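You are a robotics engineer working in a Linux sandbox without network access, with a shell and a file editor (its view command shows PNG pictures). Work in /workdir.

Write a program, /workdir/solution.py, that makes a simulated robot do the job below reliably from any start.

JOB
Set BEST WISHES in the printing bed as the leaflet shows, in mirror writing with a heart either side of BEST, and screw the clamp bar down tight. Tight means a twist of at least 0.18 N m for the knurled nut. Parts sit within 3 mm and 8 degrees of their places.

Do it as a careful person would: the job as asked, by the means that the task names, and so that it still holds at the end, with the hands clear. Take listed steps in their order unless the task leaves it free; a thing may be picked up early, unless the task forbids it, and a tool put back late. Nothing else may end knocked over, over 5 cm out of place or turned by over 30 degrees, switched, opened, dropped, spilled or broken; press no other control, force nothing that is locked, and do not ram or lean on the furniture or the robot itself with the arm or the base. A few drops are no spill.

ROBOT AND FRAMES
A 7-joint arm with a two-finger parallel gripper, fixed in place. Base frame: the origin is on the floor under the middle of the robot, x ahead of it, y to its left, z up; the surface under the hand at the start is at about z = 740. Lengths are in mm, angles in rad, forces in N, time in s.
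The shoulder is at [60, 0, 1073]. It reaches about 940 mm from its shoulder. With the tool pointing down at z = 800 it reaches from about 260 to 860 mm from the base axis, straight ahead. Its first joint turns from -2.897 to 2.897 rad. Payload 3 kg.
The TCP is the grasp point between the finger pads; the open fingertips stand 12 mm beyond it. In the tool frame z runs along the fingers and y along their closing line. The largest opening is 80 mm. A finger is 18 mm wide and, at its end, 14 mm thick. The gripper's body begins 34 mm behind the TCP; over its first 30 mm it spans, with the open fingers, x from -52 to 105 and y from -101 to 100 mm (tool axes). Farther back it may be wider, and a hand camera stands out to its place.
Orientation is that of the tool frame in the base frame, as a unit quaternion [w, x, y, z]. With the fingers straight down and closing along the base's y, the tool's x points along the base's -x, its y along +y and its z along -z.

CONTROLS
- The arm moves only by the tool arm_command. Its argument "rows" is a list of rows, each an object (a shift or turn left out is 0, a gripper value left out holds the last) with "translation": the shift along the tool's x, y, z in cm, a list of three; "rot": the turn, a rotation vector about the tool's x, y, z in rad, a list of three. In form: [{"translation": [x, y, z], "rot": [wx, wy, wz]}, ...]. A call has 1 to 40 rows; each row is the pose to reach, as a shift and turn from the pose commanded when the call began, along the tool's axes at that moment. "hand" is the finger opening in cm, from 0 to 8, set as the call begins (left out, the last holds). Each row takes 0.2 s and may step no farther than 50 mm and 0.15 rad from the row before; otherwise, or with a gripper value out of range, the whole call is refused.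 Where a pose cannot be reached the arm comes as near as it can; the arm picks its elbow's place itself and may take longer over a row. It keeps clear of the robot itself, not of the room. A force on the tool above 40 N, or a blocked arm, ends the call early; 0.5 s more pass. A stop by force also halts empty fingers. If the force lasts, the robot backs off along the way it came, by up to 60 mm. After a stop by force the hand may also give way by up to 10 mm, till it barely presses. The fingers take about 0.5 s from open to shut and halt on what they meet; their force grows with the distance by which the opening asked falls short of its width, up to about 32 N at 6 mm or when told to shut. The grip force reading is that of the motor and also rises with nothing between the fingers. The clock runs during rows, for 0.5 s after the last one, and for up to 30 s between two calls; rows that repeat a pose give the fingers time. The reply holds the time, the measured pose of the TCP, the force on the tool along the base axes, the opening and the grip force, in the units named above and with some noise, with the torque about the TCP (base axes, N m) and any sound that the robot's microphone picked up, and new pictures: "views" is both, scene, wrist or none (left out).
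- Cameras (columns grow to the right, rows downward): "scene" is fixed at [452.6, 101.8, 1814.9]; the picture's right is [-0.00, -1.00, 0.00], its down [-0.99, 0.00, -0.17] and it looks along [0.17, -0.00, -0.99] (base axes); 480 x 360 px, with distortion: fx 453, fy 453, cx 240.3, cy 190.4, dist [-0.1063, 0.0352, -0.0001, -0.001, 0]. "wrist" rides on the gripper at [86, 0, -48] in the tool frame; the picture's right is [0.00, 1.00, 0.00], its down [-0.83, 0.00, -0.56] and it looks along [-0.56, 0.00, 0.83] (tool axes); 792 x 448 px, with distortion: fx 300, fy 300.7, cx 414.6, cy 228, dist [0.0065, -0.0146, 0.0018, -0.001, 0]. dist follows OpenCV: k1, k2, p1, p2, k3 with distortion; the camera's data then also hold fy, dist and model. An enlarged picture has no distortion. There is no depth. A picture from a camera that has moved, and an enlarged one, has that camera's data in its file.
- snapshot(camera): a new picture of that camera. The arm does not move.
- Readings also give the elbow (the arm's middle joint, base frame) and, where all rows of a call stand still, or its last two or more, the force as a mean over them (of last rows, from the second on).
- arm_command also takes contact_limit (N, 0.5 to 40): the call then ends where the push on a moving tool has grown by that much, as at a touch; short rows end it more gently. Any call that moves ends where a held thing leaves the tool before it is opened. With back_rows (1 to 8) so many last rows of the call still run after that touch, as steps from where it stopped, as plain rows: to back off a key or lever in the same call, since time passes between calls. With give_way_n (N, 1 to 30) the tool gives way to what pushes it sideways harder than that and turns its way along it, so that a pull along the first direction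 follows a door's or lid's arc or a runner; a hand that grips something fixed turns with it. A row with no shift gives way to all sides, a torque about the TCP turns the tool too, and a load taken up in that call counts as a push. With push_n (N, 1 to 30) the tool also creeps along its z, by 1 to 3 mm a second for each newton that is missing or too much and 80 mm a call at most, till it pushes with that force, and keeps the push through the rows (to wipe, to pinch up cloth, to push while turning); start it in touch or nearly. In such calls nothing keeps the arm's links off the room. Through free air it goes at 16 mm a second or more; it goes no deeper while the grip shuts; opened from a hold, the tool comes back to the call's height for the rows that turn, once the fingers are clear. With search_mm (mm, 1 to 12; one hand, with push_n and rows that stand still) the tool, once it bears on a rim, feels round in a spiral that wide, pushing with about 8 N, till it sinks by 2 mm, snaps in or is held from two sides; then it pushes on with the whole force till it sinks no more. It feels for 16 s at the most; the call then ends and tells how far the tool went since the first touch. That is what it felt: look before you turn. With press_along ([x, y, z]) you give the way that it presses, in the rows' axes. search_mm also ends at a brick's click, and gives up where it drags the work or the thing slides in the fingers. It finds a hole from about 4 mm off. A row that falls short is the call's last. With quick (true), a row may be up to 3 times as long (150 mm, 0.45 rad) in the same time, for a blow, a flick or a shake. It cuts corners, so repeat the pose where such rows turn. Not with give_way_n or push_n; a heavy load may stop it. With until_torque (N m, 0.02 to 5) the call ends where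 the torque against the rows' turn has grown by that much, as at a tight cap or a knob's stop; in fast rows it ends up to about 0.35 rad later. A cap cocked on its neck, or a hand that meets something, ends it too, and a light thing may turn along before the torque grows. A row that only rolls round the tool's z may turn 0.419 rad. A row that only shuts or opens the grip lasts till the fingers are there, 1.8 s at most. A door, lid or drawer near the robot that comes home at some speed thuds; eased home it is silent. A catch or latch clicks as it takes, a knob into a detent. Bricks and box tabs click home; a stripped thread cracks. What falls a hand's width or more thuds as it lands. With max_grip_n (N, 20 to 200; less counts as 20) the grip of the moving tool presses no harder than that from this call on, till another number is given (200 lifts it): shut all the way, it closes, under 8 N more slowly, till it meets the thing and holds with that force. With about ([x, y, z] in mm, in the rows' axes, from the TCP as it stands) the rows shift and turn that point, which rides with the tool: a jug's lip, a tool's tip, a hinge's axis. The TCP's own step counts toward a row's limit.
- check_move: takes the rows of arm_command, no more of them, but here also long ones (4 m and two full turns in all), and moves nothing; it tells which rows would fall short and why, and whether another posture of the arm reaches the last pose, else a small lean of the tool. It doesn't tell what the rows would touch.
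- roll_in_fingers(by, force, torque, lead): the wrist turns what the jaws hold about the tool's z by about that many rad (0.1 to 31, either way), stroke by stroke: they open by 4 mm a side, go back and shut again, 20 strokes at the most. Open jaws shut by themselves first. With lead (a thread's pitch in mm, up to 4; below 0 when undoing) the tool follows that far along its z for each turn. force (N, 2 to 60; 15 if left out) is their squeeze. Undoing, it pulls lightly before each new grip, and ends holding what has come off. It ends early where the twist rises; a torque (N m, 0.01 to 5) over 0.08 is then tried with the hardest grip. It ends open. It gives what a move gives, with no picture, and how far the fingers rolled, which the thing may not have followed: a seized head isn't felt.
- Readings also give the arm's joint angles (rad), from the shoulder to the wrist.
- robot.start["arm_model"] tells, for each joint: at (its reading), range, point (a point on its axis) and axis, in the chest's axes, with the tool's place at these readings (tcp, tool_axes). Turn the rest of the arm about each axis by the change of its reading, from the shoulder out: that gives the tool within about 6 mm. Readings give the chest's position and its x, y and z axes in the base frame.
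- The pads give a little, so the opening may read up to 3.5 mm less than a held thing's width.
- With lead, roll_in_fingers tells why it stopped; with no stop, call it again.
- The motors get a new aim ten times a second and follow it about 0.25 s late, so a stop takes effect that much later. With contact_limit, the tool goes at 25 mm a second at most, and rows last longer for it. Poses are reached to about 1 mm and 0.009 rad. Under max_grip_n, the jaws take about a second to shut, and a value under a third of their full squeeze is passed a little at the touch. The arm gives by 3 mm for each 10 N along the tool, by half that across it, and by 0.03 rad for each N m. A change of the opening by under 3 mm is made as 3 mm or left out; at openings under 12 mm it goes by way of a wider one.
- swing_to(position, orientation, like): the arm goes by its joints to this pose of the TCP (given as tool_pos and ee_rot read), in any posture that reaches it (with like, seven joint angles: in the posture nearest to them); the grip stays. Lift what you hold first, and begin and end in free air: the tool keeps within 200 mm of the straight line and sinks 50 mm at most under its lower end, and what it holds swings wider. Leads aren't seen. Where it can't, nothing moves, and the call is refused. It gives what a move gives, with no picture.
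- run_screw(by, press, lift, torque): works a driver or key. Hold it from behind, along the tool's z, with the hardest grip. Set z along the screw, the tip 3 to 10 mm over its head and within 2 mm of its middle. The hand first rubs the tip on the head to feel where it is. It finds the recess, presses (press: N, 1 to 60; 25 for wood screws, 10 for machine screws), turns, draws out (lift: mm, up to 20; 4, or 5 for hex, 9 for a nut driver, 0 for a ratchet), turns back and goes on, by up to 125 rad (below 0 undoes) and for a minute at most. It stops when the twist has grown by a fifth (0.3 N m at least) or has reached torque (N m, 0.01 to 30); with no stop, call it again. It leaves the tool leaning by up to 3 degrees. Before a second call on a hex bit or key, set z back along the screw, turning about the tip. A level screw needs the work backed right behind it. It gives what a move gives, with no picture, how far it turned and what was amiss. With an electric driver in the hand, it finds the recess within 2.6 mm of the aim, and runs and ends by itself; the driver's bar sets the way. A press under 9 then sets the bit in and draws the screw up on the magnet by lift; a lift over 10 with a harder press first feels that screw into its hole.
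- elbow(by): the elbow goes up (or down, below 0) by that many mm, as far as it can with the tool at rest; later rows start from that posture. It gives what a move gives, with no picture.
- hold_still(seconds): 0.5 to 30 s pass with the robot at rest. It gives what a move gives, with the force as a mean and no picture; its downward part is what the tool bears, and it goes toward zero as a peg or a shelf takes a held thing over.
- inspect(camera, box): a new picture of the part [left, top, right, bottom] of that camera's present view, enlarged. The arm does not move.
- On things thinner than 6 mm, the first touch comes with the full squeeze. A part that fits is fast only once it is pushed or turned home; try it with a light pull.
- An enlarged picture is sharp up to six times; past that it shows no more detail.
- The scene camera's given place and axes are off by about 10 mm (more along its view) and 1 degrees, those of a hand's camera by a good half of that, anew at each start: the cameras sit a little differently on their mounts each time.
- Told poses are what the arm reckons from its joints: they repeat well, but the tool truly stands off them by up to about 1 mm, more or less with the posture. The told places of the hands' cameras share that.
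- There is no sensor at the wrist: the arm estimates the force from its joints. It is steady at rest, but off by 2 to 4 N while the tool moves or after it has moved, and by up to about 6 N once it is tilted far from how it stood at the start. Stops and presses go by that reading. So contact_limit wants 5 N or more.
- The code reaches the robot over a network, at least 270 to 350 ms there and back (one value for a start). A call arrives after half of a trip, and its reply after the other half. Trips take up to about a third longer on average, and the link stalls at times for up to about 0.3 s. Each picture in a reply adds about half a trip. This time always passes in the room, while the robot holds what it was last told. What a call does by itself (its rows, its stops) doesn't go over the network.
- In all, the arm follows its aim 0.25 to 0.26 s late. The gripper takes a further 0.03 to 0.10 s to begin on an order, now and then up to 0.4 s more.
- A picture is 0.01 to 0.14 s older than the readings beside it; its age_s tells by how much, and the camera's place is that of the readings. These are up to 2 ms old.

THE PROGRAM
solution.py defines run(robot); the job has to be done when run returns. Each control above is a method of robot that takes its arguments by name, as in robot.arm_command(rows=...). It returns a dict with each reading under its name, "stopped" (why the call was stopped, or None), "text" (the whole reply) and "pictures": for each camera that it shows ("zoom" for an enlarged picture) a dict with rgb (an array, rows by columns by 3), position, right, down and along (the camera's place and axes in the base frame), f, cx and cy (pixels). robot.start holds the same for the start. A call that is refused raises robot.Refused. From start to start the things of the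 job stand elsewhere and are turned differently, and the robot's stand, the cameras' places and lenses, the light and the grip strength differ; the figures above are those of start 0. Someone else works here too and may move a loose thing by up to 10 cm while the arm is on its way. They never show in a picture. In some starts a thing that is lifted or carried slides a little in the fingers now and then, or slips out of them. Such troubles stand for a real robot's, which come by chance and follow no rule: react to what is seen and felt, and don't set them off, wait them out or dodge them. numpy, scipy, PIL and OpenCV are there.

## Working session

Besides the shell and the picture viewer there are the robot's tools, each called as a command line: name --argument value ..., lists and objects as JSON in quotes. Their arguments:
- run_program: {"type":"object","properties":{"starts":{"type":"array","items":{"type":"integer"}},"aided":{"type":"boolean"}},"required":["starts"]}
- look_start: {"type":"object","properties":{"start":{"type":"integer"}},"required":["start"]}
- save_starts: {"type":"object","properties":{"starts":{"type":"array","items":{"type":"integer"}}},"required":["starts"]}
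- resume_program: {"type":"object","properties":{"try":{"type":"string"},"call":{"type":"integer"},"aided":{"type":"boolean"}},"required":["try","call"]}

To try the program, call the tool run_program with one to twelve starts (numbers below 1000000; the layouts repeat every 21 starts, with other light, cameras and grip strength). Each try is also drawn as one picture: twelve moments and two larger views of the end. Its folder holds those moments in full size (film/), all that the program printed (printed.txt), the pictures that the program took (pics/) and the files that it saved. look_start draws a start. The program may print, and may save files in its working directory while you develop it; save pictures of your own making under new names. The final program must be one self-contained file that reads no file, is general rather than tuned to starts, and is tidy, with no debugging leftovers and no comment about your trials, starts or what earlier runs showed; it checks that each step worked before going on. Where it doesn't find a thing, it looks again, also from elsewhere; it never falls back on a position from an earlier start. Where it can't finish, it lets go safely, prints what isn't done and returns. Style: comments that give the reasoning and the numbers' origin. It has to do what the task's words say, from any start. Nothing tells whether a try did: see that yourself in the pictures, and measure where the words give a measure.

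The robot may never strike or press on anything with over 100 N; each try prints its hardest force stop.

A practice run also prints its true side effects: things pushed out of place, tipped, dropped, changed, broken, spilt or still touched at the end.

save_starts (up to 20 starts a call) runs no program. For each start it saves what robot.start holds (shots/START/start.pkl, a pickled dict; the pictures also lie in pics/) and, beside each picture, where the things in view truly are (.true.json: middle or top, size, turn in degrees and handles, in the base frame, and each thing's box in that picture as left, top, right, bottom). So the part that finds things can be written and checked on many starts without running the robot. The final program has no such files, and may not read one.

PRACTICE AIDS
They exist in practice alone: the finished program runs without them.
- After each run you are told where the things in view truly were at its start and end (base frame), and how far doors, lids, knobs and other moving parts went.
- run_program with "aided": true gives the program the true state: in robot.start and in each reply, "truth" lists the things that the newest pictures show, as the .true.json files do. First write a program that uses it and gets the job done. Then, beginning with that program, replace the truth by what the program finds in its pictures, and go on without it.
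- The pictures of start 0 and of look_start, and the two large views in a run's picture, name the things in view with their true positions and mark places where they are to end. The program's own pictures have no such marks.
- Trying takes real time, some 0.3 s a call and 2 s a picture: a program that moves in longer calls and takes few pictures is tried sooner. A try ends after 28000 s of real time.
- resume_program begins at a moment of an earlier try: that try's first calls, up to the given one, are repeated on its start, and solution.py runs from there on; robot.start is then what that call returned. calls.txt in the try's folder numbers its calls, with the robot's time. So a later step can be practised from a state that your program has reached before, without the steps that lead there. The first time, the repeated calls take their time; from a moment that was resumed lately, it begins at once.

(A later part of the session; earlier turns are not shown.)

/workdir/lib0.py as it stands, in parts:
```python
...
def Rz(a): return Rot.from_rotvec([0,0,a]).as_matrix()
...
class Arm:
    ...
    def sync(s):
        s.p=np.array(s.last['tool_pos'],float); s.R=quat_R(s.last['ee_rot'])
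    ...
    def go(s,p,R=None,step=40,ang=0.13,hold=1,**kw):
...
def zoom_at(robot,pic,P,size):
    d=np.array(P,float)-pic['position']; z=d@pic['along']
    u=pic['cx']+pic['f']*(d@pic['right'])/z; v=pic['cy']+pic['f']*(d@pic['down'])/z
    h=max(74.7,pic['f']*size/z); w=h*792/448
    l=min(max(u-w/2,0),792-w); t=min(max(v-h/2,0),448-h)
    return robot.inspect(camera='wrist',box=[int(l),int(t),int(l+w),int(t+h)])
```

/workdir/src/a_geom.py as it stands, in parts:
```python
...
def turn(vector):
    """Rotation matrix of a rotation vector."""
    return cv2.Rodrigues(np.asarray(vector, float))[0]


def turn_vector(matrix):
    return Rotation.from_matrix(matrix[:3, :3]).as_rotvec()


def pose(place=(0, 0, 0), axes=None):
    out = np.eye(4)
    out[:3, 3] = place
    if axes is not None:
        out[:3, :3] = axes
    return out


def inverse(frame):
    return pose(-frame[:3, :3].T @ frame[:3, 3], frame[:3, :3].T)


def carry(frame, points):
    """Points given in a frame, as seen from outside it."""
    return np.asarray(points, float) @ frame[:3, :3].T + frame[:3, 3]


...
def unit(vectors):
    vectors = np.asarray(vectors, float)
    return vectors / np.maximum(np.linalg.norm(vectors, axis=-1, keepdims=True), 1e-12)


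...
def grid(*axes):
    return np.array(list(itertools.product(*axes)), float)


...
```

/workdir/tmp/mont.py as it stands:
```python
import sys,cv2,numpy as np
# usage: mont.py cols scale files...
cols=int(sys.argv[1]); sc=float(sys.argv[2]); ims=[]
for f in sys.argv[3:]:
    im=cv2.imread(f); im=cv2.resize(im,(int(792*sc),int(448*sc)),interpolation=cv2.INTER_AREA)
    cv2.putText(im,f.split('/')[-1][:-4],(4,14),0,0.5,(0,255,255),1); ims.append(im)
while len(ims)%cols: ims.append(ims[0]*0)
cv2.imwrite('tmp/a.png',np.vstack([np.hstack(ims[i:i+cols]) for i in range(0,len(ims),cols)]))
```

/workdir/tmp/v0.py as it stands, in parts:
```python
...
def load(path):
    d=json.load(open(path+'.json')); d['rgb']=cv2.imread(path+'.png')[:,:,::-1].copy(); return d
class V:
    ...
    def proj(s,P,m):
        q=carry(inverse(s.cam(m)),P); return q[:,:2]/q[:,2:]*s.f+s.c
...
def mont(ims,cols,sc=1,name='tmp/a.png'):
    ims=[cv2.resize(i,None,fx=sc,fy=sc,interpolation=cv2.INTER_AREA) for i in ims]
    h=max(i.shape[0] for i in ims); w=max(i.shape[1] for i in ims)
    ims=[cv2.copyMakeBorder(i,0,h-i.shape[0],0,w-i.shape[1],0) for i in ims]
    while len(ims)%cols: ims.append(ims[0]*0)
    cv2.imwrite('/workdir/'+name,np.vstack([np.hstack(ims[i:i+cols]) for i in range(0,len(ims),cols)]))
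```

run_program --starts '[0]' --aided true

```text
start 0: the program ran to its end; ended at 270 s after 71 calls; force stops 0; side effects: none; picture: runs/009_start0/film.png
truly, at the start (base frame, mm): printing bed middle [776.0, 98.0, 763.0], turned -88.0 degrees; heart block middle [806.0, -90.0, 764.0], turned 126.0 degrees; letter b block middle [659.0, 373.0, 764.0], turned -144.0 degrees; letter e block middle [662.0, 219.0, 764.0], turned -52.0 degrees; letter s block middle [587.0, 131.0, 764.0], turned -144.0 degrees; letter t block middle [848.0, -248.0, 764.0], turned 21.0 degrees; heart block middle [786.0, 263.0, 764.0], turned 145.0 degrees; letter w block middle [647.0, 124.0, 764.0], turned 59.0 degrees; letter i block middle [855.0, 353.0, 764.0], turned 42.0 degrees; letter s block middle [817.0, -42.0, 764.0], turned -81.0 degrees; letter h block middle [763.0, -269.0, 764.0], turned -110.0 degrees; letter e block middle [724.0, 291.0, 764.0], turned 150.0 degrees; letter s block middle [607.0, 55.0, 764.0], turned -70.0 degrees; clamp bar middle [503.0, 280.0, 754.0], turned -70.0 degrees; knurled nut middle [745.0, 468.0, 755.0], turned 46.0 degrees; knurled nut middle [825.0, -140.0, 755.0], turned 35.0 degrees
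truly, at the end (base frame, mm): printing bed middle [775.0, 97.0, 763.0], turned -89.0 degrees; heart block middle [806.0, -90.0, 764.0], turned 126.0 degrees; letter b block middle [659.0, 373.0, 764.0], turned -144.0 degrees; letter e block middle [808.0, 88.0, 772.0], turned -89.0 degrees; letter s block middle [587.0, 131.0, 764.0], turned -144.0 degrees; letter t block middle [848.0, -248.0, 764.0], turned 21.0 degrees; heart block middle [786.0, 263.0, 764.0], turned 145.0 degrees; letter w block middle [647.0, 124.0, 764.0], turned 59.0 degrees; letter i block middle [856.0, 353.0, 764.0], turned 42.0 degrees; letter s block middle [817.0, -42.0, 764.0], turned -81.0 degrees; letter h block middle [763.0, -269.0, 764.0], turned -110.0 degrees; letter e block middle [724.0, 291.0, 764.0], turned 150.0 degrees; letter s block middle [607.0, 55.0, 764.0], turned -70.0 degrees; clamp bar middle [503.0, 281.0, 754.0], turned -72.0 degrees; knurled nut middle [745.0, 468.0, 755.0], turned 46.0 degrees; knurled nut middle [777.0, 8.0, 778.0], turned 33.0 degrees
3, -0.3, -0.1] gap 24.6 q [0.307, 0.937, -0.375, 1.44, 0.407, 0.841, -0.021]
clock: 82.8
tool_pos: [778.0, 8.7, 791.8]
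ee_rot: [0.0, 0.09, 0.996, -0.001]
force: [-2.3, -0.3, -0.1]
moment: [0.07, -0.23, -0.14]
finger_gap: 24.6
gripper_force: 32.0
joint angles: [0.307, 0.937, -0.375, 1.44, 0.407, 0.841, -0.021]
elbow: [355.0, 62.0, 1198.0]
joints allow a turn about the tool's z of: [2.269, -4.189]
chest position: [0.1, -0.2, 1073.1]
chest axes: [[1.0, 0.0, 0.0], [0.0, 1.0, 0.0], [0.0, 0.0, 1.0]]
stopped in row 6: the force on the tool changed by as much as was asked; the commanded pose now lies on the row's line, as far along as the tool got
clock: 143.9
tool_pos: [778.4, 8.9, 787.9]
ee_rot: [0.002, 0.869, 0.495, -0.001]
force: [-1.5, -1.5, 1.1]
mean force: [-1.49, -1.51, 1.15]
moment: [0.2, 0.02, -0.2]
finger_gap: 38.9
gripper_force: 0.0
joint angles: [0.351, 0.963, -0.435, 1.429, 0.471, 0.853, 1.876]
elbow: [356.0, 71.0, 1191.9]
chest position: [0.1, -0.2, 1073.1]
chest axes: [[1.0, 0.0, 0.0], [0.0, 1.0, 0.0], [0.0, 0.0, 1.0]]
fingers rolled: 17.628
strokes: 7
clock: 204.1
tool_pos: [777.4, 8.3, 783.9]
ee_rot: [-0.005, 0.873, 0.489, -0.001]
force: [-1.0, -0.1, -1.1]
mean force: [-1.04, 0.08, -1.28]
moment: [0.14, -0.04, -0.27]
finger_gap: 38.9
gripper_force: 0.1
joint angles: [0.305, 0.956, -0.377, 1.428, 0.426, 0.845, 1.908]
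elbow: [357.0, 62.1, 1193.1]
chest position: [0.1, -0.2, 1073.1]
chest axes: [[1.0, 0.0, 0.0], [0.0, 1.0, 0.0], [0.0, 0.0, 1.0]]
fingers rolled: 15.708
strokes: 6
clock: 239.3
tool_pos: [777.3, 7.5, 783.3]
ee_rot: [-0.001, -0.395, 0.919, 0.003]
force: [-1.6, 0.8, -1.1]
mean force: [-1.56, 0.91, -0.94]
moment: [-0.1, -0.17, -0.12]
finger_gap: 38.9
gripper_force: 0.0
joint angles: [-0.113, 0.915, 0.154, 1.443, -0.162, 0.801, -0.716]
elbow: [360.1, -22.0, 1200.9]
chest position: [0.1, -0.2, 1073.1]
chest axes: [[1.0, 0.0, 0.0], [0.0, 1.0, 0.0], [0.0, 0.0, 1.0]]
fingers rolled: 4.102
strokes: 4
stopped: the twist at the wrist rose to the torque asked for
clock: 268.9
tool_pos: [777.3, 8.1, 782.8]
ee_rot: [-0.002, -0.371, 0.929, 0.0]
force: [-1.4, -0.8, 1.4]
mean force: [-1.48, -0.85, 1.48]
moment: [0.17, -0.21, -0.19]
finger_gap: 39.2
gripper_force: 0.2
joint angles: [-0.099, 0.915, 0.14, 1.445, -0.155, 0.798, -0.665]
elbow: [359.8, -18.9, 1200.8]
chest position: [0.1, -0.2, 1073.1]
chest axes: [[1.0, 0.0, 0.0], [0.0, 1.0, 0.0], [0.0, 0.0, 1.0]]
fingers rolled: 4.241
strokes: 4
stopped: the twist at the wrist rose to the torque asked for
```

```bash
cd /workdir; R=runs/009_start0; grep -v "^\(chest\|elbow\|joint\|moment\|clock\|ee_rot\|tool_pos\|force\|mean\|finger_gap\|gripper\)" $R/printed.txt | sed 's/ q \[.*//' | cut -c1-170 | head -70; python3 tmp/mont.py 4 0.6 $(ls $R/pics/*zoom.png)
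```

```text
go [662.1 219.1 833. ] err [-0.2 -0.7 -0.3] [0.004 0.    0.001] None F [-0.8, -0.2, -0.3] gap 31.9
go [662.1 219.1 833. ] err [-0.4  0.6 -0.2] [-0.004 -0.    -0.002] None F [-1.8, -0.3, -0.8] gap 31.9
rel [0, 0, 0] (0, 0, 0) [-0.1 -0.1  0. ] [0.002, 0.898, -0.439, 0.001] [-1.9, -0.3, -0.8]
rel [0, 0, 0] (0, 0, 0) [0. 0. 0.] [0.002, 0.898, -0.439, 0.001] [-1.9, -0.3, -0.9]
rel [0.3, 0, 0] (0, 0, 0) [1.  0.1 0.1] [0.002, 0.898, -0.439, 0.001] [-2.1, -1.3, -0.1]
rel [0.3, 0, 0] (0, 0, 0) [-0.1  0.1  0.1] [0.002, 0.898, -0.439, 0.001] [-2.1, -1.4, -0.3]
rel [-0.3, 0, 0] (0, 0, 0) [0. 0. 0.] [0.002, 0.898, -0.439, 0.001] [-2.1, -1.5, -0.3]
rel [-0.3, 0, 0] (0, 0, 0) [0. 0. 0.] [0.002, 0.898, -0.439, 0.001] [-2.2, -1.4, -0.4]
rel [0, 0.5, 0] (0, 0, 0) [-1.  -0.1 -0.1] [0.002, 0.898, -0.439, 0.001] [-1.5, -0.2, 0.0]
rel [0, -0.5, 0] (0, 0, 0) [0.1 0.  0. ] [0.002, 0.898, -0.439, 0.001] [-1.3, -0.2, 0.1]
rel [1, 1, 0] (0, 0, 0) [ 0.2 -1.2  0. ] [0.002, 0.898, -0.439, 0.001] [-2.0, 1.0, -0.2]
rel [-1, -1, 0] (0, 0, 0) [-0.2  1.4  0.1] [0.002, 0.898, -0.439, 0.001] [-1.8, 0.1, -0.4]
rel [0, 0, 0] [0, 0, 0.005] [ 0.  -0.1 -0.1] [0.002, 0.898, -0.439, 0.001] [-1.8, -0.1, -0.4]
rel [0, 0, 0] [0, 0, 0.005] [0.  0.  0.1] [0.002, 0.897, -0.443, 0.001] [-1.3, 0.7, -0.7]
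rel [0, 0, 0] [0, 0, -0.005] [ 0.   0.  -0.1] [0.002, 0.897, -0.443, 0.001] [-1.5, 0.5, -0.5]
rel [0, 0, 0] [0, 0, -0.005] [ 0.1 -0.1  0.1] [0.002, 0.898, -0.439, 0.001] [-1.9, -0.8, -0.2]
go [662.1 219.1 798. ] err [ 0.  -0.5  0.2] [-0.004 -0.    -0.002] None F [-0.7, 0.4, 0.7] gap 31.9
go [662.1 219.1 773. ] err [ 0.   0.7 -0.3] [ 0.003  0.001 -0.002] None F [-2.1, -0.6, 0.7] gap 31.9
go [662.1 219.1 773. ] err [ 0.1  0.7 -0.2] [0.004 0.    0.007] None F [-1.5, 0.0, 1.5] gap 17.4
go [662.1 219.1 828. ] err [ 0.  -0.8  0.1] [-0.003 -0.001 -0.002] None F [-2.4, -0.3, -0.5] gap 17.4
go [808.7  89.2 831. ] err [-0.1 -0.1 -0.2] [-0.001 -0.001 -0.001] None F [-2.1, -0.1, 0.0] gap 17.4
go [808.7  89.2 797. ] err [ 0.   0.  -0.8] [ 0.     0.    -0.001] None F [-2.6, 0.1, 0.9] gap 17.4
go [808.7  89.2 797. ] err [-0.2 -0.1  0.7] [ 0.     0.    -0.001] None F [-2.2, 0.4, 1.1] gap 17.4
go [808.7  89.2 779. ] err [0.4 0.2 1.9] [ 0.    -0.003 -0.001] None F [-4.3, -0.8, 4.3] gap 17.4
go [809.1  89.4 780.9] err [ 0.1 -0.2 -2.2] [-0.     0.008 -0.001] None F [-2.0, 0.5, 1.3] gap 26.4
go [808.7  89.2 831. ] err [-0.8  0.7  0.5] [ 0.     0.    -0.001] None F [-0.2, -0.1, -0.5] gap 26.4
go [493.2 279.  834.5] err [-0.7 -1.8 -0.7] [ 0.002 -0.005  0.006] None F [-1.2, -0.7, -0.1] gap 30.4
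go [498.3 279.4 789.8] err [-0.5 -0.1 -0.1] [ 0.    -0.001  0.004] None F [-0.9, -0.7, -1.3] gap 30.4
go [501.2 279.6 765. ] err [ 0.4 -0.3 -0.3] [ 0.001  0.003 -0.001] None F [-1.9, -0.7, 1.3] gap 30.4
go [501.2 279.6 765. ] err [ 0.4  0.7 -0.2] [ 0.002  0.005 -0.003] None F [-1.6, -0.6, 0.1] gap 11.7
go [501.2 279.6 840. ] err [-0.9 -0.3  0.5] [-0.003 -0.006  0.001] stopped in row 3: the held thing left the tool; the commanded pose is now the measured one F [-1.7, -0.
stopped in row 3: the held thing left the tool; the commanded pose is now the measured one
go [775.7  97.8 840.5] err [-0.1 -0.7  0.3] [-0.001  0.001 -0.001] None F [-2.8, -0.1, -0.3] gap 0.0
go [775.7  97.8 812.5] err [-0.2  0.6 -0.4] [-0.001  0.001 -0.001] None F [-2.4, -1.0, -0.4] gap 0.0
go [775.7  97.8 812.5] err [-0.1 -0.3 -0.1] [ 0.     0.    -0.001] None F [-1.2, -1.0, 0.9] gap 0.0
go [775.7  97.8 783.5] err [0.3 0.3 0. ] [ 0.     0.    -0.001] None F [-1.5, 0.2, 2.2] gap 0.0
go [776.   98.1 783.5] err [-0.1  0.   0. ] [-0.003 -0.    -0.001] None F [-1.6, 0.2, 2.1] gap 16.1
go [775.7  97.8 845.5] err [ 0.2 -0.1  0.2] [ 0.007 -0.007  0.008] None F [-1.7, -0.4, -0.6] gap 16.1
go [ 805.  -140.   842.5] err [-1.1 -0.4  0.6] [-0.002  0.    -0.004] None F [-2.1, -0.1, -0.8] gap 40.0
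go [ 825.  -140.   782.5] err [-0.6  0.2 -0.8] [-0.002  0.    -0.004] None F [-1.9, -0.4, -0.3] gap 40.0
go [ 825.  -140.   762.5] err [0.1 0.5 0.5] [-0.002  0.002  0.006] None F [-0.8, -1.1, 1.5] gap 40.0
go [ 825.  -140.   762.5] err [ 0.7 -0.7  0.7] [ 0.002  0.002 -0.   ] None F [-1.5, 0.0, 2.9] gap 24.6
go [ 805.  -140.   832.5] err [-0.6  0.3 -0.8] [ 0.004  0.002 -0.   ] None F [0.2, 0.4, -0.1] gap 24.6
go [778.8   8.5 823.5] err [0.4 0.2 0.3] [-0.002  0.    -0.   ] None F [-0.4, -0.9, -1.0] gap 24.6
go [778.8   8.5 798.5] err [ 0.3 -0.2 -0.6] [-0.002  0.    -0.   ] None F [-1.7, 0.2, -1.1] gap 24.6
go [778.8   8.5 798.5] err [ 0.4 -0.1 -0.3] [-0.002  0.    -0.   ] None F [-1.7, 0.3, -1.0] gap 24.6
go [778.8   8.5 787.5] err [-0.8  0.2  4.3] [-0.002  0.    -0.   ] stopped in row 6: the force on the tool changed by as much as was asked; the commanded pose now lies on
stopped in row 6: the force on the tool changed by as much as was asked; the commanded pose now lies on the row's line, as far along as the tool got
fingers rolled: 17.628
strokes: 7
fingers rolled: 15.708
strokes: 6
fingers rolled: 4.102
strokes: 4
stopped: the twist at the wrist rose to the torque asked for
fingers rolled: 4.241
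strokes: 4
stopped: the twist at the wrist rose to the torque asked for
```

View /workdir/tmp/a.png

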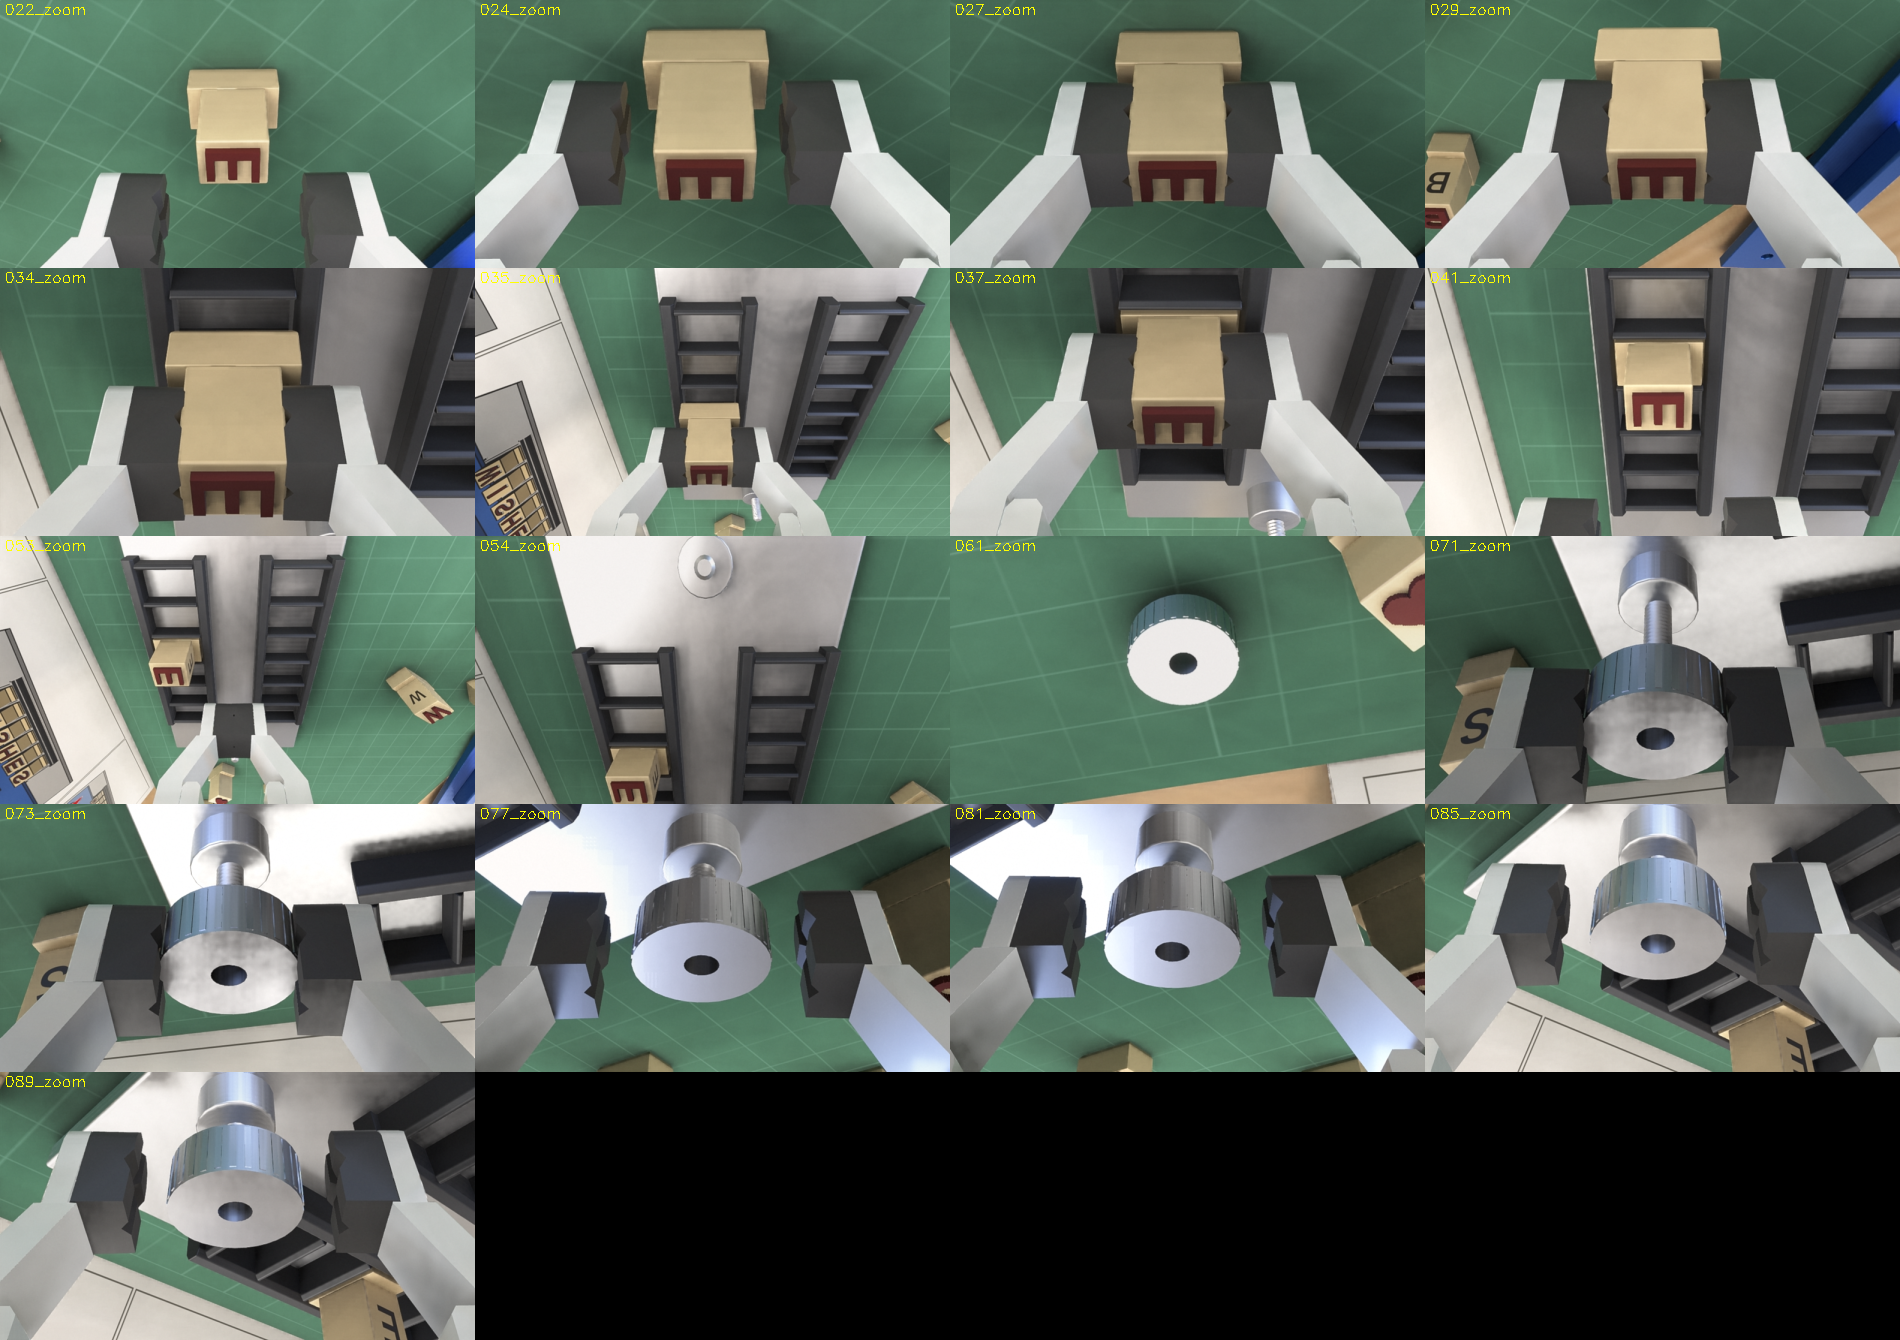

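```bash
cd /workdir
cat lib0.py > solution.py; cat >> solution.py <<'E'
def run(robot):
    a=Arm(robot)
    def mv(p,R=None,**kw):
        a.sync(); return a.go(p,R,**kw)
    def zoom(P,size): return zoom_at(robot,a.last['pictures']['wrist'],P,size)
    bed=np.array([775.72,97.82,748]); yaw=np.radians(-88.0); Rb=Rz(yaw);Rp=Rb@np.diag([1.,-1,-1])
    Rbar=Rot.from_rotvec(np.cross([0,0,1],[-0.115,-0.0086,0.9933])).as_matrix()@Rz(np.radians(-70))
    g=np.array([503.44,279.79,745.6])+Rbar@[0,0,18.2]; Rg=Rbar@np.diag([1.,-1,-1])
    mv(g+Rbar@[0,0,70],Rg,hand=3); mv(g+Rbar@[0,0,25],Rg); mv(g,Rg,contact_limit=8,step=5,views='wrist'); zoom(g,90); mv(g,Rg,hand=0,hold=3,views='wrist'); zoom(g,90)
    for dz in (5,15,30,75):
        mv(g+[0,0,dz],Rg,step=5,views='wrist'); 
    zoom(g+[0,0,75],90); print(robot.hold_still(seconds=2)['text'])
    pk=bed+[0,0,18+18.2]
    mv(pk+[0,0,55],Rp); mv(pk+[0,0,27],Rp); mv(pk+[0,0,27],Rp,views='wrist'); zoom(pk,130); zoom(pk+Rb@[89,0,0],60)
    mv(pk-[0,0,2],Rp,contact_limit=7,step=5,views='wrist')
    mv(a.last['tool_pos'],Rp,hand=1.6,hold=3); mv(pk+[0,0,60],Rp,views='wrist')
E
```

```text
(no output)
```

run_program --starts '[21]'

```text
start 21: the program ran to its end; ended at 35 s after 20 calls; force stops 0; side effects: none; picture: runs/010_start21/film.png
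truly, at the start (base frame, mm): printing bed middle [776.0, 98.0, 763.0], turned -88.0 degrees; heart block middle [806.0, -90.0, 764.0], turned 126.0 degrees; letter b block middle [659.0, 373.0, 764.0], turned -144.0 degrees; letter e block middle [662.0, 219.0, 764.0], turned -52.0 degrees; letter s block middle [587.0, 131.0, 764.0], turned -144.0 degrees; letter t block middle [848.0, -248.0, 764.0], turned 21.0 degrees; heart block middle [786.0, 263.0, 764.0], turned 145.0 degrees; letter w block middle [647.0, 124.0, 764.0], turned 59.0 degrees; letter i block middle [855.0, 353.0, 764.0], turned 42.0 degrees; letter s block middle [817.0, -42.0, 764.0], turned -81.0 degrees; letter h block middle [763.0, -269.0, 764.0], turned -110.0 degrees; letter e block middle [724.0, 291.0, 764.0], turned 150.0 degrees; letter s block middle [607.0, 55.0, 764.0], turned -70.0 degrees; clamp bar middle [503.0, 280.0, 754.0], turned -70.0 degrees; knurled nut middle [745.0, 468.0, 755.0], turned 46.0 degrees; knurled nut middle [825.0, -140.0, 755.0], turned 35.0 degrees
truly, at the end (base frame, mm): printing bed middle [776.0, 98.0, 763.0], turned -88.0 degrees; letter b block middle [659.0, 373.0, 764.0], turned -144.0 degrees; letter e block middle [662.0, 219.0, 764.0], turned -52.0 degrees; letter s block middle [587.0, 131.0, 764.0], turned -144.0 degrees; letter t block middle [848.0, -248.0, 764.0], turned 21.0 degrees; heart block middle [786.0, 263.0, 764.0], turned 145.0 degrees; letter w block middle [647.0, 124.0, 764.0], turned 59.0 degrees; letter i block middle [855.0, 353.0, 764.0], turned 42.0 degrees; letter h block middle [763.0, -269.0, 764.0], turned -110.0 degrees; letter e block middle [724.0, 291.0, 764.0], turned 150.0 degrees; letter s block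 middle [607.0, 55.0, 764.0], turned -70.0 degrees; clamp bar middle [776.0, 98.0, 774.0], turned -88.0 degrees; knurled nut middle [745.0, 468.0, 755.0], turned 46.0 degrees; knurled nut middle [825.0, -140.0, 755.0], turned 35.0 degrees; green project board middle [704.0, 97.0, 744.0], turned -88.0 degrees; greeting stamp leaflet middle [970.0, 106.0, 873.0], turned -88.0 degrees
err [-0.3  0.4 -0.4] [ 0.002 -0.002  0.004] None F [0.9, -0.9, 2.3] gap 29.7 q [0.304, 0.328, 0.236, 2.398, -0.387, 0.34, -1.038]
go [498.5 279.4 788.5] err [-0.4 -0.9  0.2] [-0.002 -0.002 -0.006] None F [1.1, 0.6, 1.8] gap 29.7 q [0.358, 0.454, 0.159, 2.353, -0.473, 0.262, -0.963]
go [501.4 279.6 763.7] err [-0.1  0.5  0.6] [ 0.    -0.001  0.001] None F [1.9, 1.1, 2.3] gap 29.7 q [0.389, 0.525, 0.12, 2.318, -0.508, 0.22, -0.941]
go [501.4 279.6 763.7] err [-0.1  0.6  0.7] [-0.007  0.006  0.002] None F [1.0, 0.3, 5.0] gap 11.5 q [0.382, 0.527, 0.129, 2.313, -0.501, 0.237, -0.949]
go [501.4 279.6 768.7] err [ 0.6 -0.7 -1.1] [ 0.008 -0.004  0.002] None F [-0.2, 0.1, 1.1] gap 11.5 q [0.374, 0.517, 0.129, 2.327, -0.503, 0.215, -0.951]
go [501.4 279.6 778.7] err [0.1 0.1 0.5] [-0.003  0.001 -0.001] None F [1.0, 1.1, 0.0] gap 11.5 q [0.363, 0.485, 0.15, 2.332, -0.487, 0.255, -0.96]
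go [501.4 279.6 793.7] err [-0.1 -0.  -0.6] [-0.003  0.001 -0.001] None F [0.7, 0.0, 0.9] gap 11.5 q [0.34, 0.447, 0.176, 2.346, -0.466, 0.281, -0.981]
go [501.4 279.6 838.7] err [-0.6 -0.4  0.4] [-0.003  0.001 -0.001] None F [0.3, -0.1, 1.1] gap 11.5 q [0.276, 0.326, 0.26, 2.375, -0.377, 0.37, -1.056]
clock: 22.1
tool_pos: [500.7, 279.3, 838.9]
ee_rot: [-0.035, 0.818, -0.573, 0.045]
force: [0.3, 0.0, 1.1]
mean force: [0.39, -0.09, 1.07]
moment: [0.0, 0.19, 0.0]
finger_gap: 11.5
gripper_force: 41.0
joint angles: [0.276, 0.326, 0.26, 2.375, -0.377, 0.37, -1.056]
elbow: [224.0, 68.9, 1347.1]
chest position: [-0.0, 0.0, 1073.1]
chest axes: [[1.0, 0.0, 0.0], [0.0, 1.0, 0.0], [0.0, 0.0, 1.0]]
go [775.7  97.8 839.2] err [-0.2 -0.3 -1.4] [ 0.009 -0.003  0.002] None F [1.1, -0.3, 0.5] gap 11.5 q [-0.023, 0.829, 0.199, 1.452, -0.18, 0.876, -1.379]
go [775.7  97.8 811.2] err [0.1 0.8 0.1] [-0.004  0.001 -0.005] None F [0.4, 0.9, 1.0] gap 11.5 q [-0.007, 0.878, 0.185, 1.433, -0.194, 0.848, -1.36]
go [775.7  97.8 811.2] err [-0.2 -0.9 -0.3] [-0.004  0.001  0.005] None F [0.8, 1.7, 1.4] gap 11.5 q [-0.01, 0.878, 0.187, 1.436, -0.195, 0.846, -1.37]
go [775.7  97.8 782.2] err [1.2 0.7 2.6] [ 0.006 -0.003 -0.001] None F [0.4, 0.3, 6.8] gap 11.5 q [-0.009, 0.93, 0.183, 1.417, -0.195, 0.808, -1.368]
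go [776.9  98.5 784.8] err [-0.6 -0.3 -1.1] [ 0.001  0.001 -0.001] None F [2.4, 2.0, 6.0] gap 15.8 q [-0.007, 0.934, 0.182, 1.412, -0.199, 0.815, -1.367]
go [775.7  97.8 844.2] err [ 0.2 -0.1 -1.4] [ 0.001  0.004 -0.001] None F [1.8, 1.5, 1.8] gap 15.6 q [-0.019, 0.824, 0.199, 1.443, -0.185, 0.895, -1.372]
```

```bash
cd /workdir; cat > tmp/kin.py <<'E'
import sys,re,pickle; sys.path.insert(0,'/workdir/src')
from a_geom import *
st=pickle.load(open('/workdir/shots/0/start.pkl','rb')); am=st['arm_model']
at=np.array(am['at']); pt=np.array(am['point'])+st['chest position']; ax=unit(am['axis']); T0=pose(np.array(am['tcp'])+st['chest position'],np.array(am['tool_axes']).T)
def fk(q):
    T=np.eye(4); P=[];A=[]
    for i in range(7):
        P.append(carry(T,pt[i])); A.append(T[:3,:3]@ax[i])
        R=turn(ax[i]*(q[i]-at[i])); T=T@pose(pt[i]-R@pt[i],R)
    T=T@T0; P=np.array(P);A=np.array(A)
    return T,np.vstack([np.cross(A,T[:3,3]-P).T,A.T])
for run in('006_start0','007_start0'):
  prev=None
  for l in open(f'/workdir/runs/{run}/printed.txt'):
    m=re.match(r'go \[(.*?)\] err \[(.*?)\].* q \[(.*)\]',l)
    if not m: continue
    p=np.array(m[1].split(),float)+np.array(m[2].split(),float); q=np.array(m[3].split(','),float)
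    T,_=fk(q); s=''
    if prev is not None:
        qq=prev.copy(); Ta=fk(qq)[0]; w=turn_vector(Ta[:3,:3].T@T[:3,:3])
        for k in np.linspace(0,1,30)[1:]:
            G=pose(Ta[:3,3]*(1-k)+k*T[:3,3],Ta[:3,:3]@turn(w*k))
            for it in range(2):
                C,J=fk(qq); qq+=np.linalg.pinv(J)@np.r_[G[:3,3]-C[:3,3],turn_vector(G[:3,:3]@C[:3,:3].T)]
        s='q3 %.2f -> %.2f pred %.2f'%(prev[2],q[2],qq[2])
    print((T[:3,3]-p).round(1),s); prev=q
E
python3 tmp/kin.py
```

```text
[ 0.  -0.3  0.3] 
[0.2 0.4 0.7] q3 -0.24 -> -0.21 pred -0.21
[-0.  -0.8 -0.3] q3 -0.21 -> -0.15 pred -0.16
[-0.3 -0.  -0.9] q3 -0.15 -> 0.02 pred 0.05
[-0.4 -0.4 -0.6] q3 0.02 -> 0.23 pred 0.23
[ 0.7 -0.7  0.4] q3 0.23 -> -0.20 pred -0.22
[ 0.1 -0.4  0.5] q3 -0.20 -> -0.43 pred -0.41
[ 0.7 -0.6  0.9] q3 -0.43 -> -0.21 pred -0.23
[0.2 0.6 0.2] q3 -0.21 -> -0.20 pred -0.20
[ 0.1  0.  -0.1] q3 -0.20 -> -0.24 pred -0.22
[0.3 0.1 0.5] q3 -0.24 -> -0.19 pred -0.21
[-0.3 -0.3  0.3] q3 -0.19 -> -0.06 pred -0.07
[0.4 0.3 0.8] q3 -0.06 -> -0.87 pred -0.85
[-0.5  0.4  0.3] q3 -0.87 -> 1.22 pred 1.23
[-0.   0.2  0.2] q3 1.22 -> 0.76 pred 0.77
[-0.3 -0.3 -0.6] q3 0.76 -> 0.66 pred 0.66
[-0.2  0.4  0.2] q3 0.66 -> 0.36 pred 0.33
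[-0.3 -0.1  0. ] q3 0.36 -> 0.77 pred 0.78
[ 0.2 -0.7 -0.2] q3 0.77 -> 0.34 pred 0.35
[ 0.  -0.3 -0.3] q3 0.34 -> 0.71 pred 0.70
[ 0.5 -0.3  0.3] q3 0.71 -> 0.67 pred 0.66
[-0.1  0.7  0.2] q3 0.67 -> -1.54 pred 0.36
[ 0.  -0.3  0.3] 
[ 0.6 -0.4  1.1] q3 -0.24 -> 0.07 pred 0.08
[-0.1  0.6  0.1] q3 0.07 -> -0.23 pred -0.25
[-0.1  0.3 -0.5] q3 -0.23 -> -0.39 pred -0.38
[ 0.8 -0.3  1.1] q3 -0.39 -> 0.08 pred 0.14
[ 0.3 -0.1  0.5] q3 0.08 -> -0.59 pred -0.58
[ 0.2 -0.   0.1] q3 -0.59 -> -0.59 pred -0.59
[-0.1  0.4  0.1] q3 -0.59 -> -0.48 pred -0.49
[-0.  -0.4  0.8] q3 -0.48 -> -0.46 pred -0.47
[0.  0.  0.6] q3 -0.46 -> -0.52 pred -0.51
[-0.  -0.1  0.2] q3 -0.52 -> -0.52 pred -0.53
[-0.2  0.1 -0.5] q3 -0.52 -> -0.49 pred -0.51
[-0.  -0.3 -0.1] q3 -0.49 -> -0.56 pred -0.52
[-0.2 -0.7 -0.4] q3 -0.56 -> -0.52 pred -0.53
[ 0.5 -0.5  0. ] q3 -0.52 -> -0.50 pred -0.48
[-0.2  0.5 -0.3] q3 -0.50 -> -0.47 pred -0.48
[ 0.4 -0.2  0.5] q3 -0.47 -> -0.33 pred -0.33
[ 0.3 -0.3  0. ] q3 -0.33 -> -0.34 pred -0.35
[ 0.1 -1.1 -0.5] q3 -0.34 -> -0.35 pred -0.35
[0.2 0.3 0.1] q3 -0.35 -> -0.32 pred -0.33
[ 0.4 -1.  -0.2] q3 -0.32 -> -0.32 pred -0.32
```

```bash
cd /workdir; cat > tmp/mat.py <<'E'
from v0 import *
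import pickle
ims=[]
for s in range(21):
    st=pickle.load(open(f'/workdir/shots/{s}/start.pkl','rb'))
    out=[]
    for c in('scene','wrist'):
        p=dict(st['pictures'][c]); K=np.array([[p['f'],0,p['cx']],[0,p['fy'],p['cy']],[0,0,1]]); K2=K.copy(); K2[1,1]=p['f']
        p['rgb']=cv2.undistort(p['rgb'],K,p['dist'],None,K2); v=V(p)
        xs=np.arange(1200,100,-4.); ys=np.arange(1100,-600,-4.)
        P=grid(xs,ys,[748]); uv=v.proj(P,np.zeros(6)).reshape(len(xs),len(ys),2).astype(np.float32)
        uv[(carry(inverse(v.told),P)[:,2]<=0).reshape(uv.shape[:2])]=-9
        o=cv2.remap(cv2.GaussianBlur(v.rgb,(3,3),0),uv[...,0],uv[...,1],cv2.INTER_LINEAR)
        L=np.log(o.astype(np.float32)+6); gr=L[...,1]-L[...,0]; gb=L[...,1]-L[...,2]
        m=((gr>0.2)&(gb>0.08)).astype(np.uint8); m=cv2.morphologyEx(m,cv2.MORPH_OPEN,np.ones((3,3)))
        n,lab,stats,_=cv2.connectedComponentsWithStats(m); k=1+stats[1:,4].argmax()
        r=cv2.minAreaRect(P[(lab==k).ravel(),:2].astype(np.float32))
        a=r[2] if r[1][0]<r[1][1] else r[2]-90
        out.append(f'{c} c {r[0][0]:.0f} {r[0][1]:.0f} size {min(r[1]):.0f} {max(r[1]):.0f} a {(a+90)%180-90:.0f} gr {np.median(gr[lab==k]):.2f} gb {np.median(gb[lab==k]):.2f}')
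        o=o[...,::-1].copy(); o[lab==k]//=2; o[(lab==k),2]+=100; ims.append(o)
    print(s,' | '.join(out))
mont(ims[:24],6,.7)
E
cd tmp; python3 mat.py
```

```text
0 scene c 704 73 size 341 867 a 3 gr 0.38 gb 0.19 | wrist c 699 103 size 327 834 a 2 gr 0.36 gb 0.21
1 scene c 652 69 size 326 840 a -2 gr 0.35 gb 0.21 | wrist c 668 67 size 347 884 a -1 gr 0.32 gb 0.22
2 scene c 664 106 size 336 860 a 0 gr 0.37 gb 0.19 | wrist c 660 90 size 334 854 a -0 gr 0.38 gb 0.20
3 scene c 666 139 size 336 855 a 1 gr 0.46 gb 0.17 | wrist c 654 158 size 324 836 a 0 gr 0.37 gb 0.20
4 scene c 655 166 size 335 866 a 1 gr 0.33 gb 0.20 | wrist c 670 146 size 340 868 a 0 gr 0.35 gb 0.19
5 scene c 566 487 size 329 844 a 44 gr 0.34 gb 0.23 | wrist c 622 454 size 339 718 a 45 gr 0.33 gb 0.20
6 scene c 687 192 size 338 857 a -0 gr 0.35 gb 0.23 | wrist c 656 146 size 331 838 a -0 gr 0.37 gb 0.18
7 scene c 638 150 size 324 836 a 0 gr 0.30 gb 0.24 | wrist c 658 150 size 332 844 a 0 gr 0.29 gb 0.24
8 scene c 665 146 size 335 854 a 0 gr 0.32 gb 0.25 | wrist c 654 144 size 332 864 a 0 gr 0.31 gb 0.25
9 scene c 647 -6 size 336 421 a 2 gr 0.33 gb 0.27 | wrist c 654 404 size 348 464 a 0 gr 0.31 gb 0.28
10 scene c 652 97 size 330 849 a 1 gr 0.35 gb 0.18 | wrist c 651 101 size 331 853 a -0 gr 0.32 gb 0.20
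11 scene c 719 149 size 330 845 a 1 gr 0.35 gb 0.20 | wrist c 706 144 size 334 851 a -1 gr 0.39 gb 0.17
12 scene c 706 98 size 332 860 a 0 gr 0.30 gb 0.25 | wrist c 696 105 size 326 845 a -0 gr 0.31 gb 0.25
13 scene c 662 126 size 332 844 a 0 gr 0.39 gb 0.23 | wrist c 664 33 size 338 691 a -1 gr 0.36 gb 0.22
14 scene c 672 45 size 330 845 a -1 gr 0.35 gb 0.19 | wrist c 660 64 size 328 824 a 0 gr 0.37 gb 0.15
15 scene c 728 116 size 343 882 a 1 gr 0.30 gb 0.28 | wrist c 696 113 size 326 833 a 1 gr 0.36 gb 0.21
16 scene c 640 56 size 332 848 a 0 gr 0.37 gb 0.26 | wrist c 644 38 size 336 860 a 0 gr 0.33 gb 0.26
17 scene c 653 159 size 342 872 a -0 gr 0.46 gb 0.15 | wrist c 662 105 size 336 750 a -1 gr 0.32 gb 0.21
18 scene c 705 119 size 328 843 a 1 gr 0.33 gb 0.22 | wrist c 698 98 size 330 840 a 1 gr 0.34 gb 0.22
19 scene c 703 60 size 331 846 a 1 gr 0.37 gb 0.16 | wrist c 692 -193 size 323 384 a 2 gr 0.31 gb 0.18
20 scene c 614 92 size 330 855 a 0 gr 0.43 gb 0.13 | wrist c 634 78 size 343 816 a 1 gr 0.40 gb 0.16
```

```bash
cd /workdir/tmp; cat > hand.py <<'E'
from v0 import *
import pickle
for s in (0,1,2,5,15,20):
    st=pickle.load(open(f'/workdir/shots/{s}/start.pkl','rb')); v=V(st['pictures']['wrist']); am=st['arm_model']
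    T=pose(st['tool_pos'],np.array(am['tool_axes']).T); M=inverse(T)@v.told
    p=st['pictures']['wrist']; print(s,M[:3,3].round(1),M[:3,2].round(4),M[:3,0].round(4),p['f'],p['cx'],p['cy'],p['rgb'].shape,st['pictures']['scene']['rgb'].shape, st['pictures']['scene']['f'])
v=V(load('/workdir/runs/008_start0/pics/008_zoom'))
R=Rotation.from_quat([-.5,.501,-.499,.5]).as_matrix(); T=pose([700,99.6,1149],R)
def un(u,w,y):
    C=inverse(T)@v.told; d=C[:3,:3]@np.r_[(np.array([u-600,w])*0.8-v.c)/v.f,1]; y*=np.sign(C[1,3]); return (C[:3,3]+d*(y-C[1,3])/d[1]).round(0)
for n,a in dict(tipL=(905,18,54),tipR=(936,18,54),bodyL=(888,74,90),bodyR=(952,74,90),backL=(872,226,100),backR=(978,226,100),box1=(832,144,15),box2=(832,205,15),cam1=(1092,148,12),cam2=(1114,177,12),cam3=(1083,203,12),cam4=(1058,174,12)).items(): print(n,un(*a))
E
python3 hand.py
```

```text
0 [ 85.4  -0.8 -48.5] [-5.613e-01 -6.000e-04  8.276e-01] [0.0015 1.     0.0017] 300.0 414.6 228.0 (448, 792, 3) (360, 480, 3) 453.0
1 [ 85.5  -0.8 -48.6] [-0.5613 -0.0015  0.8276] [-4.0e-04  1.0e+00  1.6e-03] 300.0 414.6 228.0 (448, 792, 3) (360, 480, 3) 454.6
2 [ 85.5  -0.6 -48.4] [-0.5631  0.001   0.8264] [ 4.e-04  1.e+00 -9.e-04] 300.0 414.6 228.0 (448, 792, 3) (360, 480, 3) 441.4
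5 [ 85.3  -0.6 -48.8] [-5.611e-01  8.000e-04  8.278e-01] [-4.0e-04  1.0e+00 -1.2e-03] 300.0 414.6 228.0 (448, 792, 3) (360, 480, 3) 404.5
15 [ 85.5  -0.6 -48.8] [-0.5627 -0.0011  0.8267] [-4.e-04  1.e+00  1.e-03] 300.0 414.6 228.0 (448, 792, 3) (360, 480, 3) 386.1
20 [ 85.3  -0.5 -48.6] [-5.630e-01  4.000e-04  8.264e-01] [-5.e-04  1.e+00 -9.e-04] 300.0 414.6 228.0 (448, 792, 3) (360, 480, 3) 454.6
tipL [  2. -54.  17.]
tipR [ 19. -54.  17.]
bodyL [ -7. -90. -30.]
bodyR [ 26. -90. -30.]
backL [ -15. -100. -113.]
backR [  38. -100. -114.]
box1 [-40. -15. -44.]
box2 [-40. -15. -81.]
cam1 [111. -12. -46.]
cam2 [124. -12. -64.]
cam3 [105. -12. -79.]
cam4 [ 91. -12. -62.]
```

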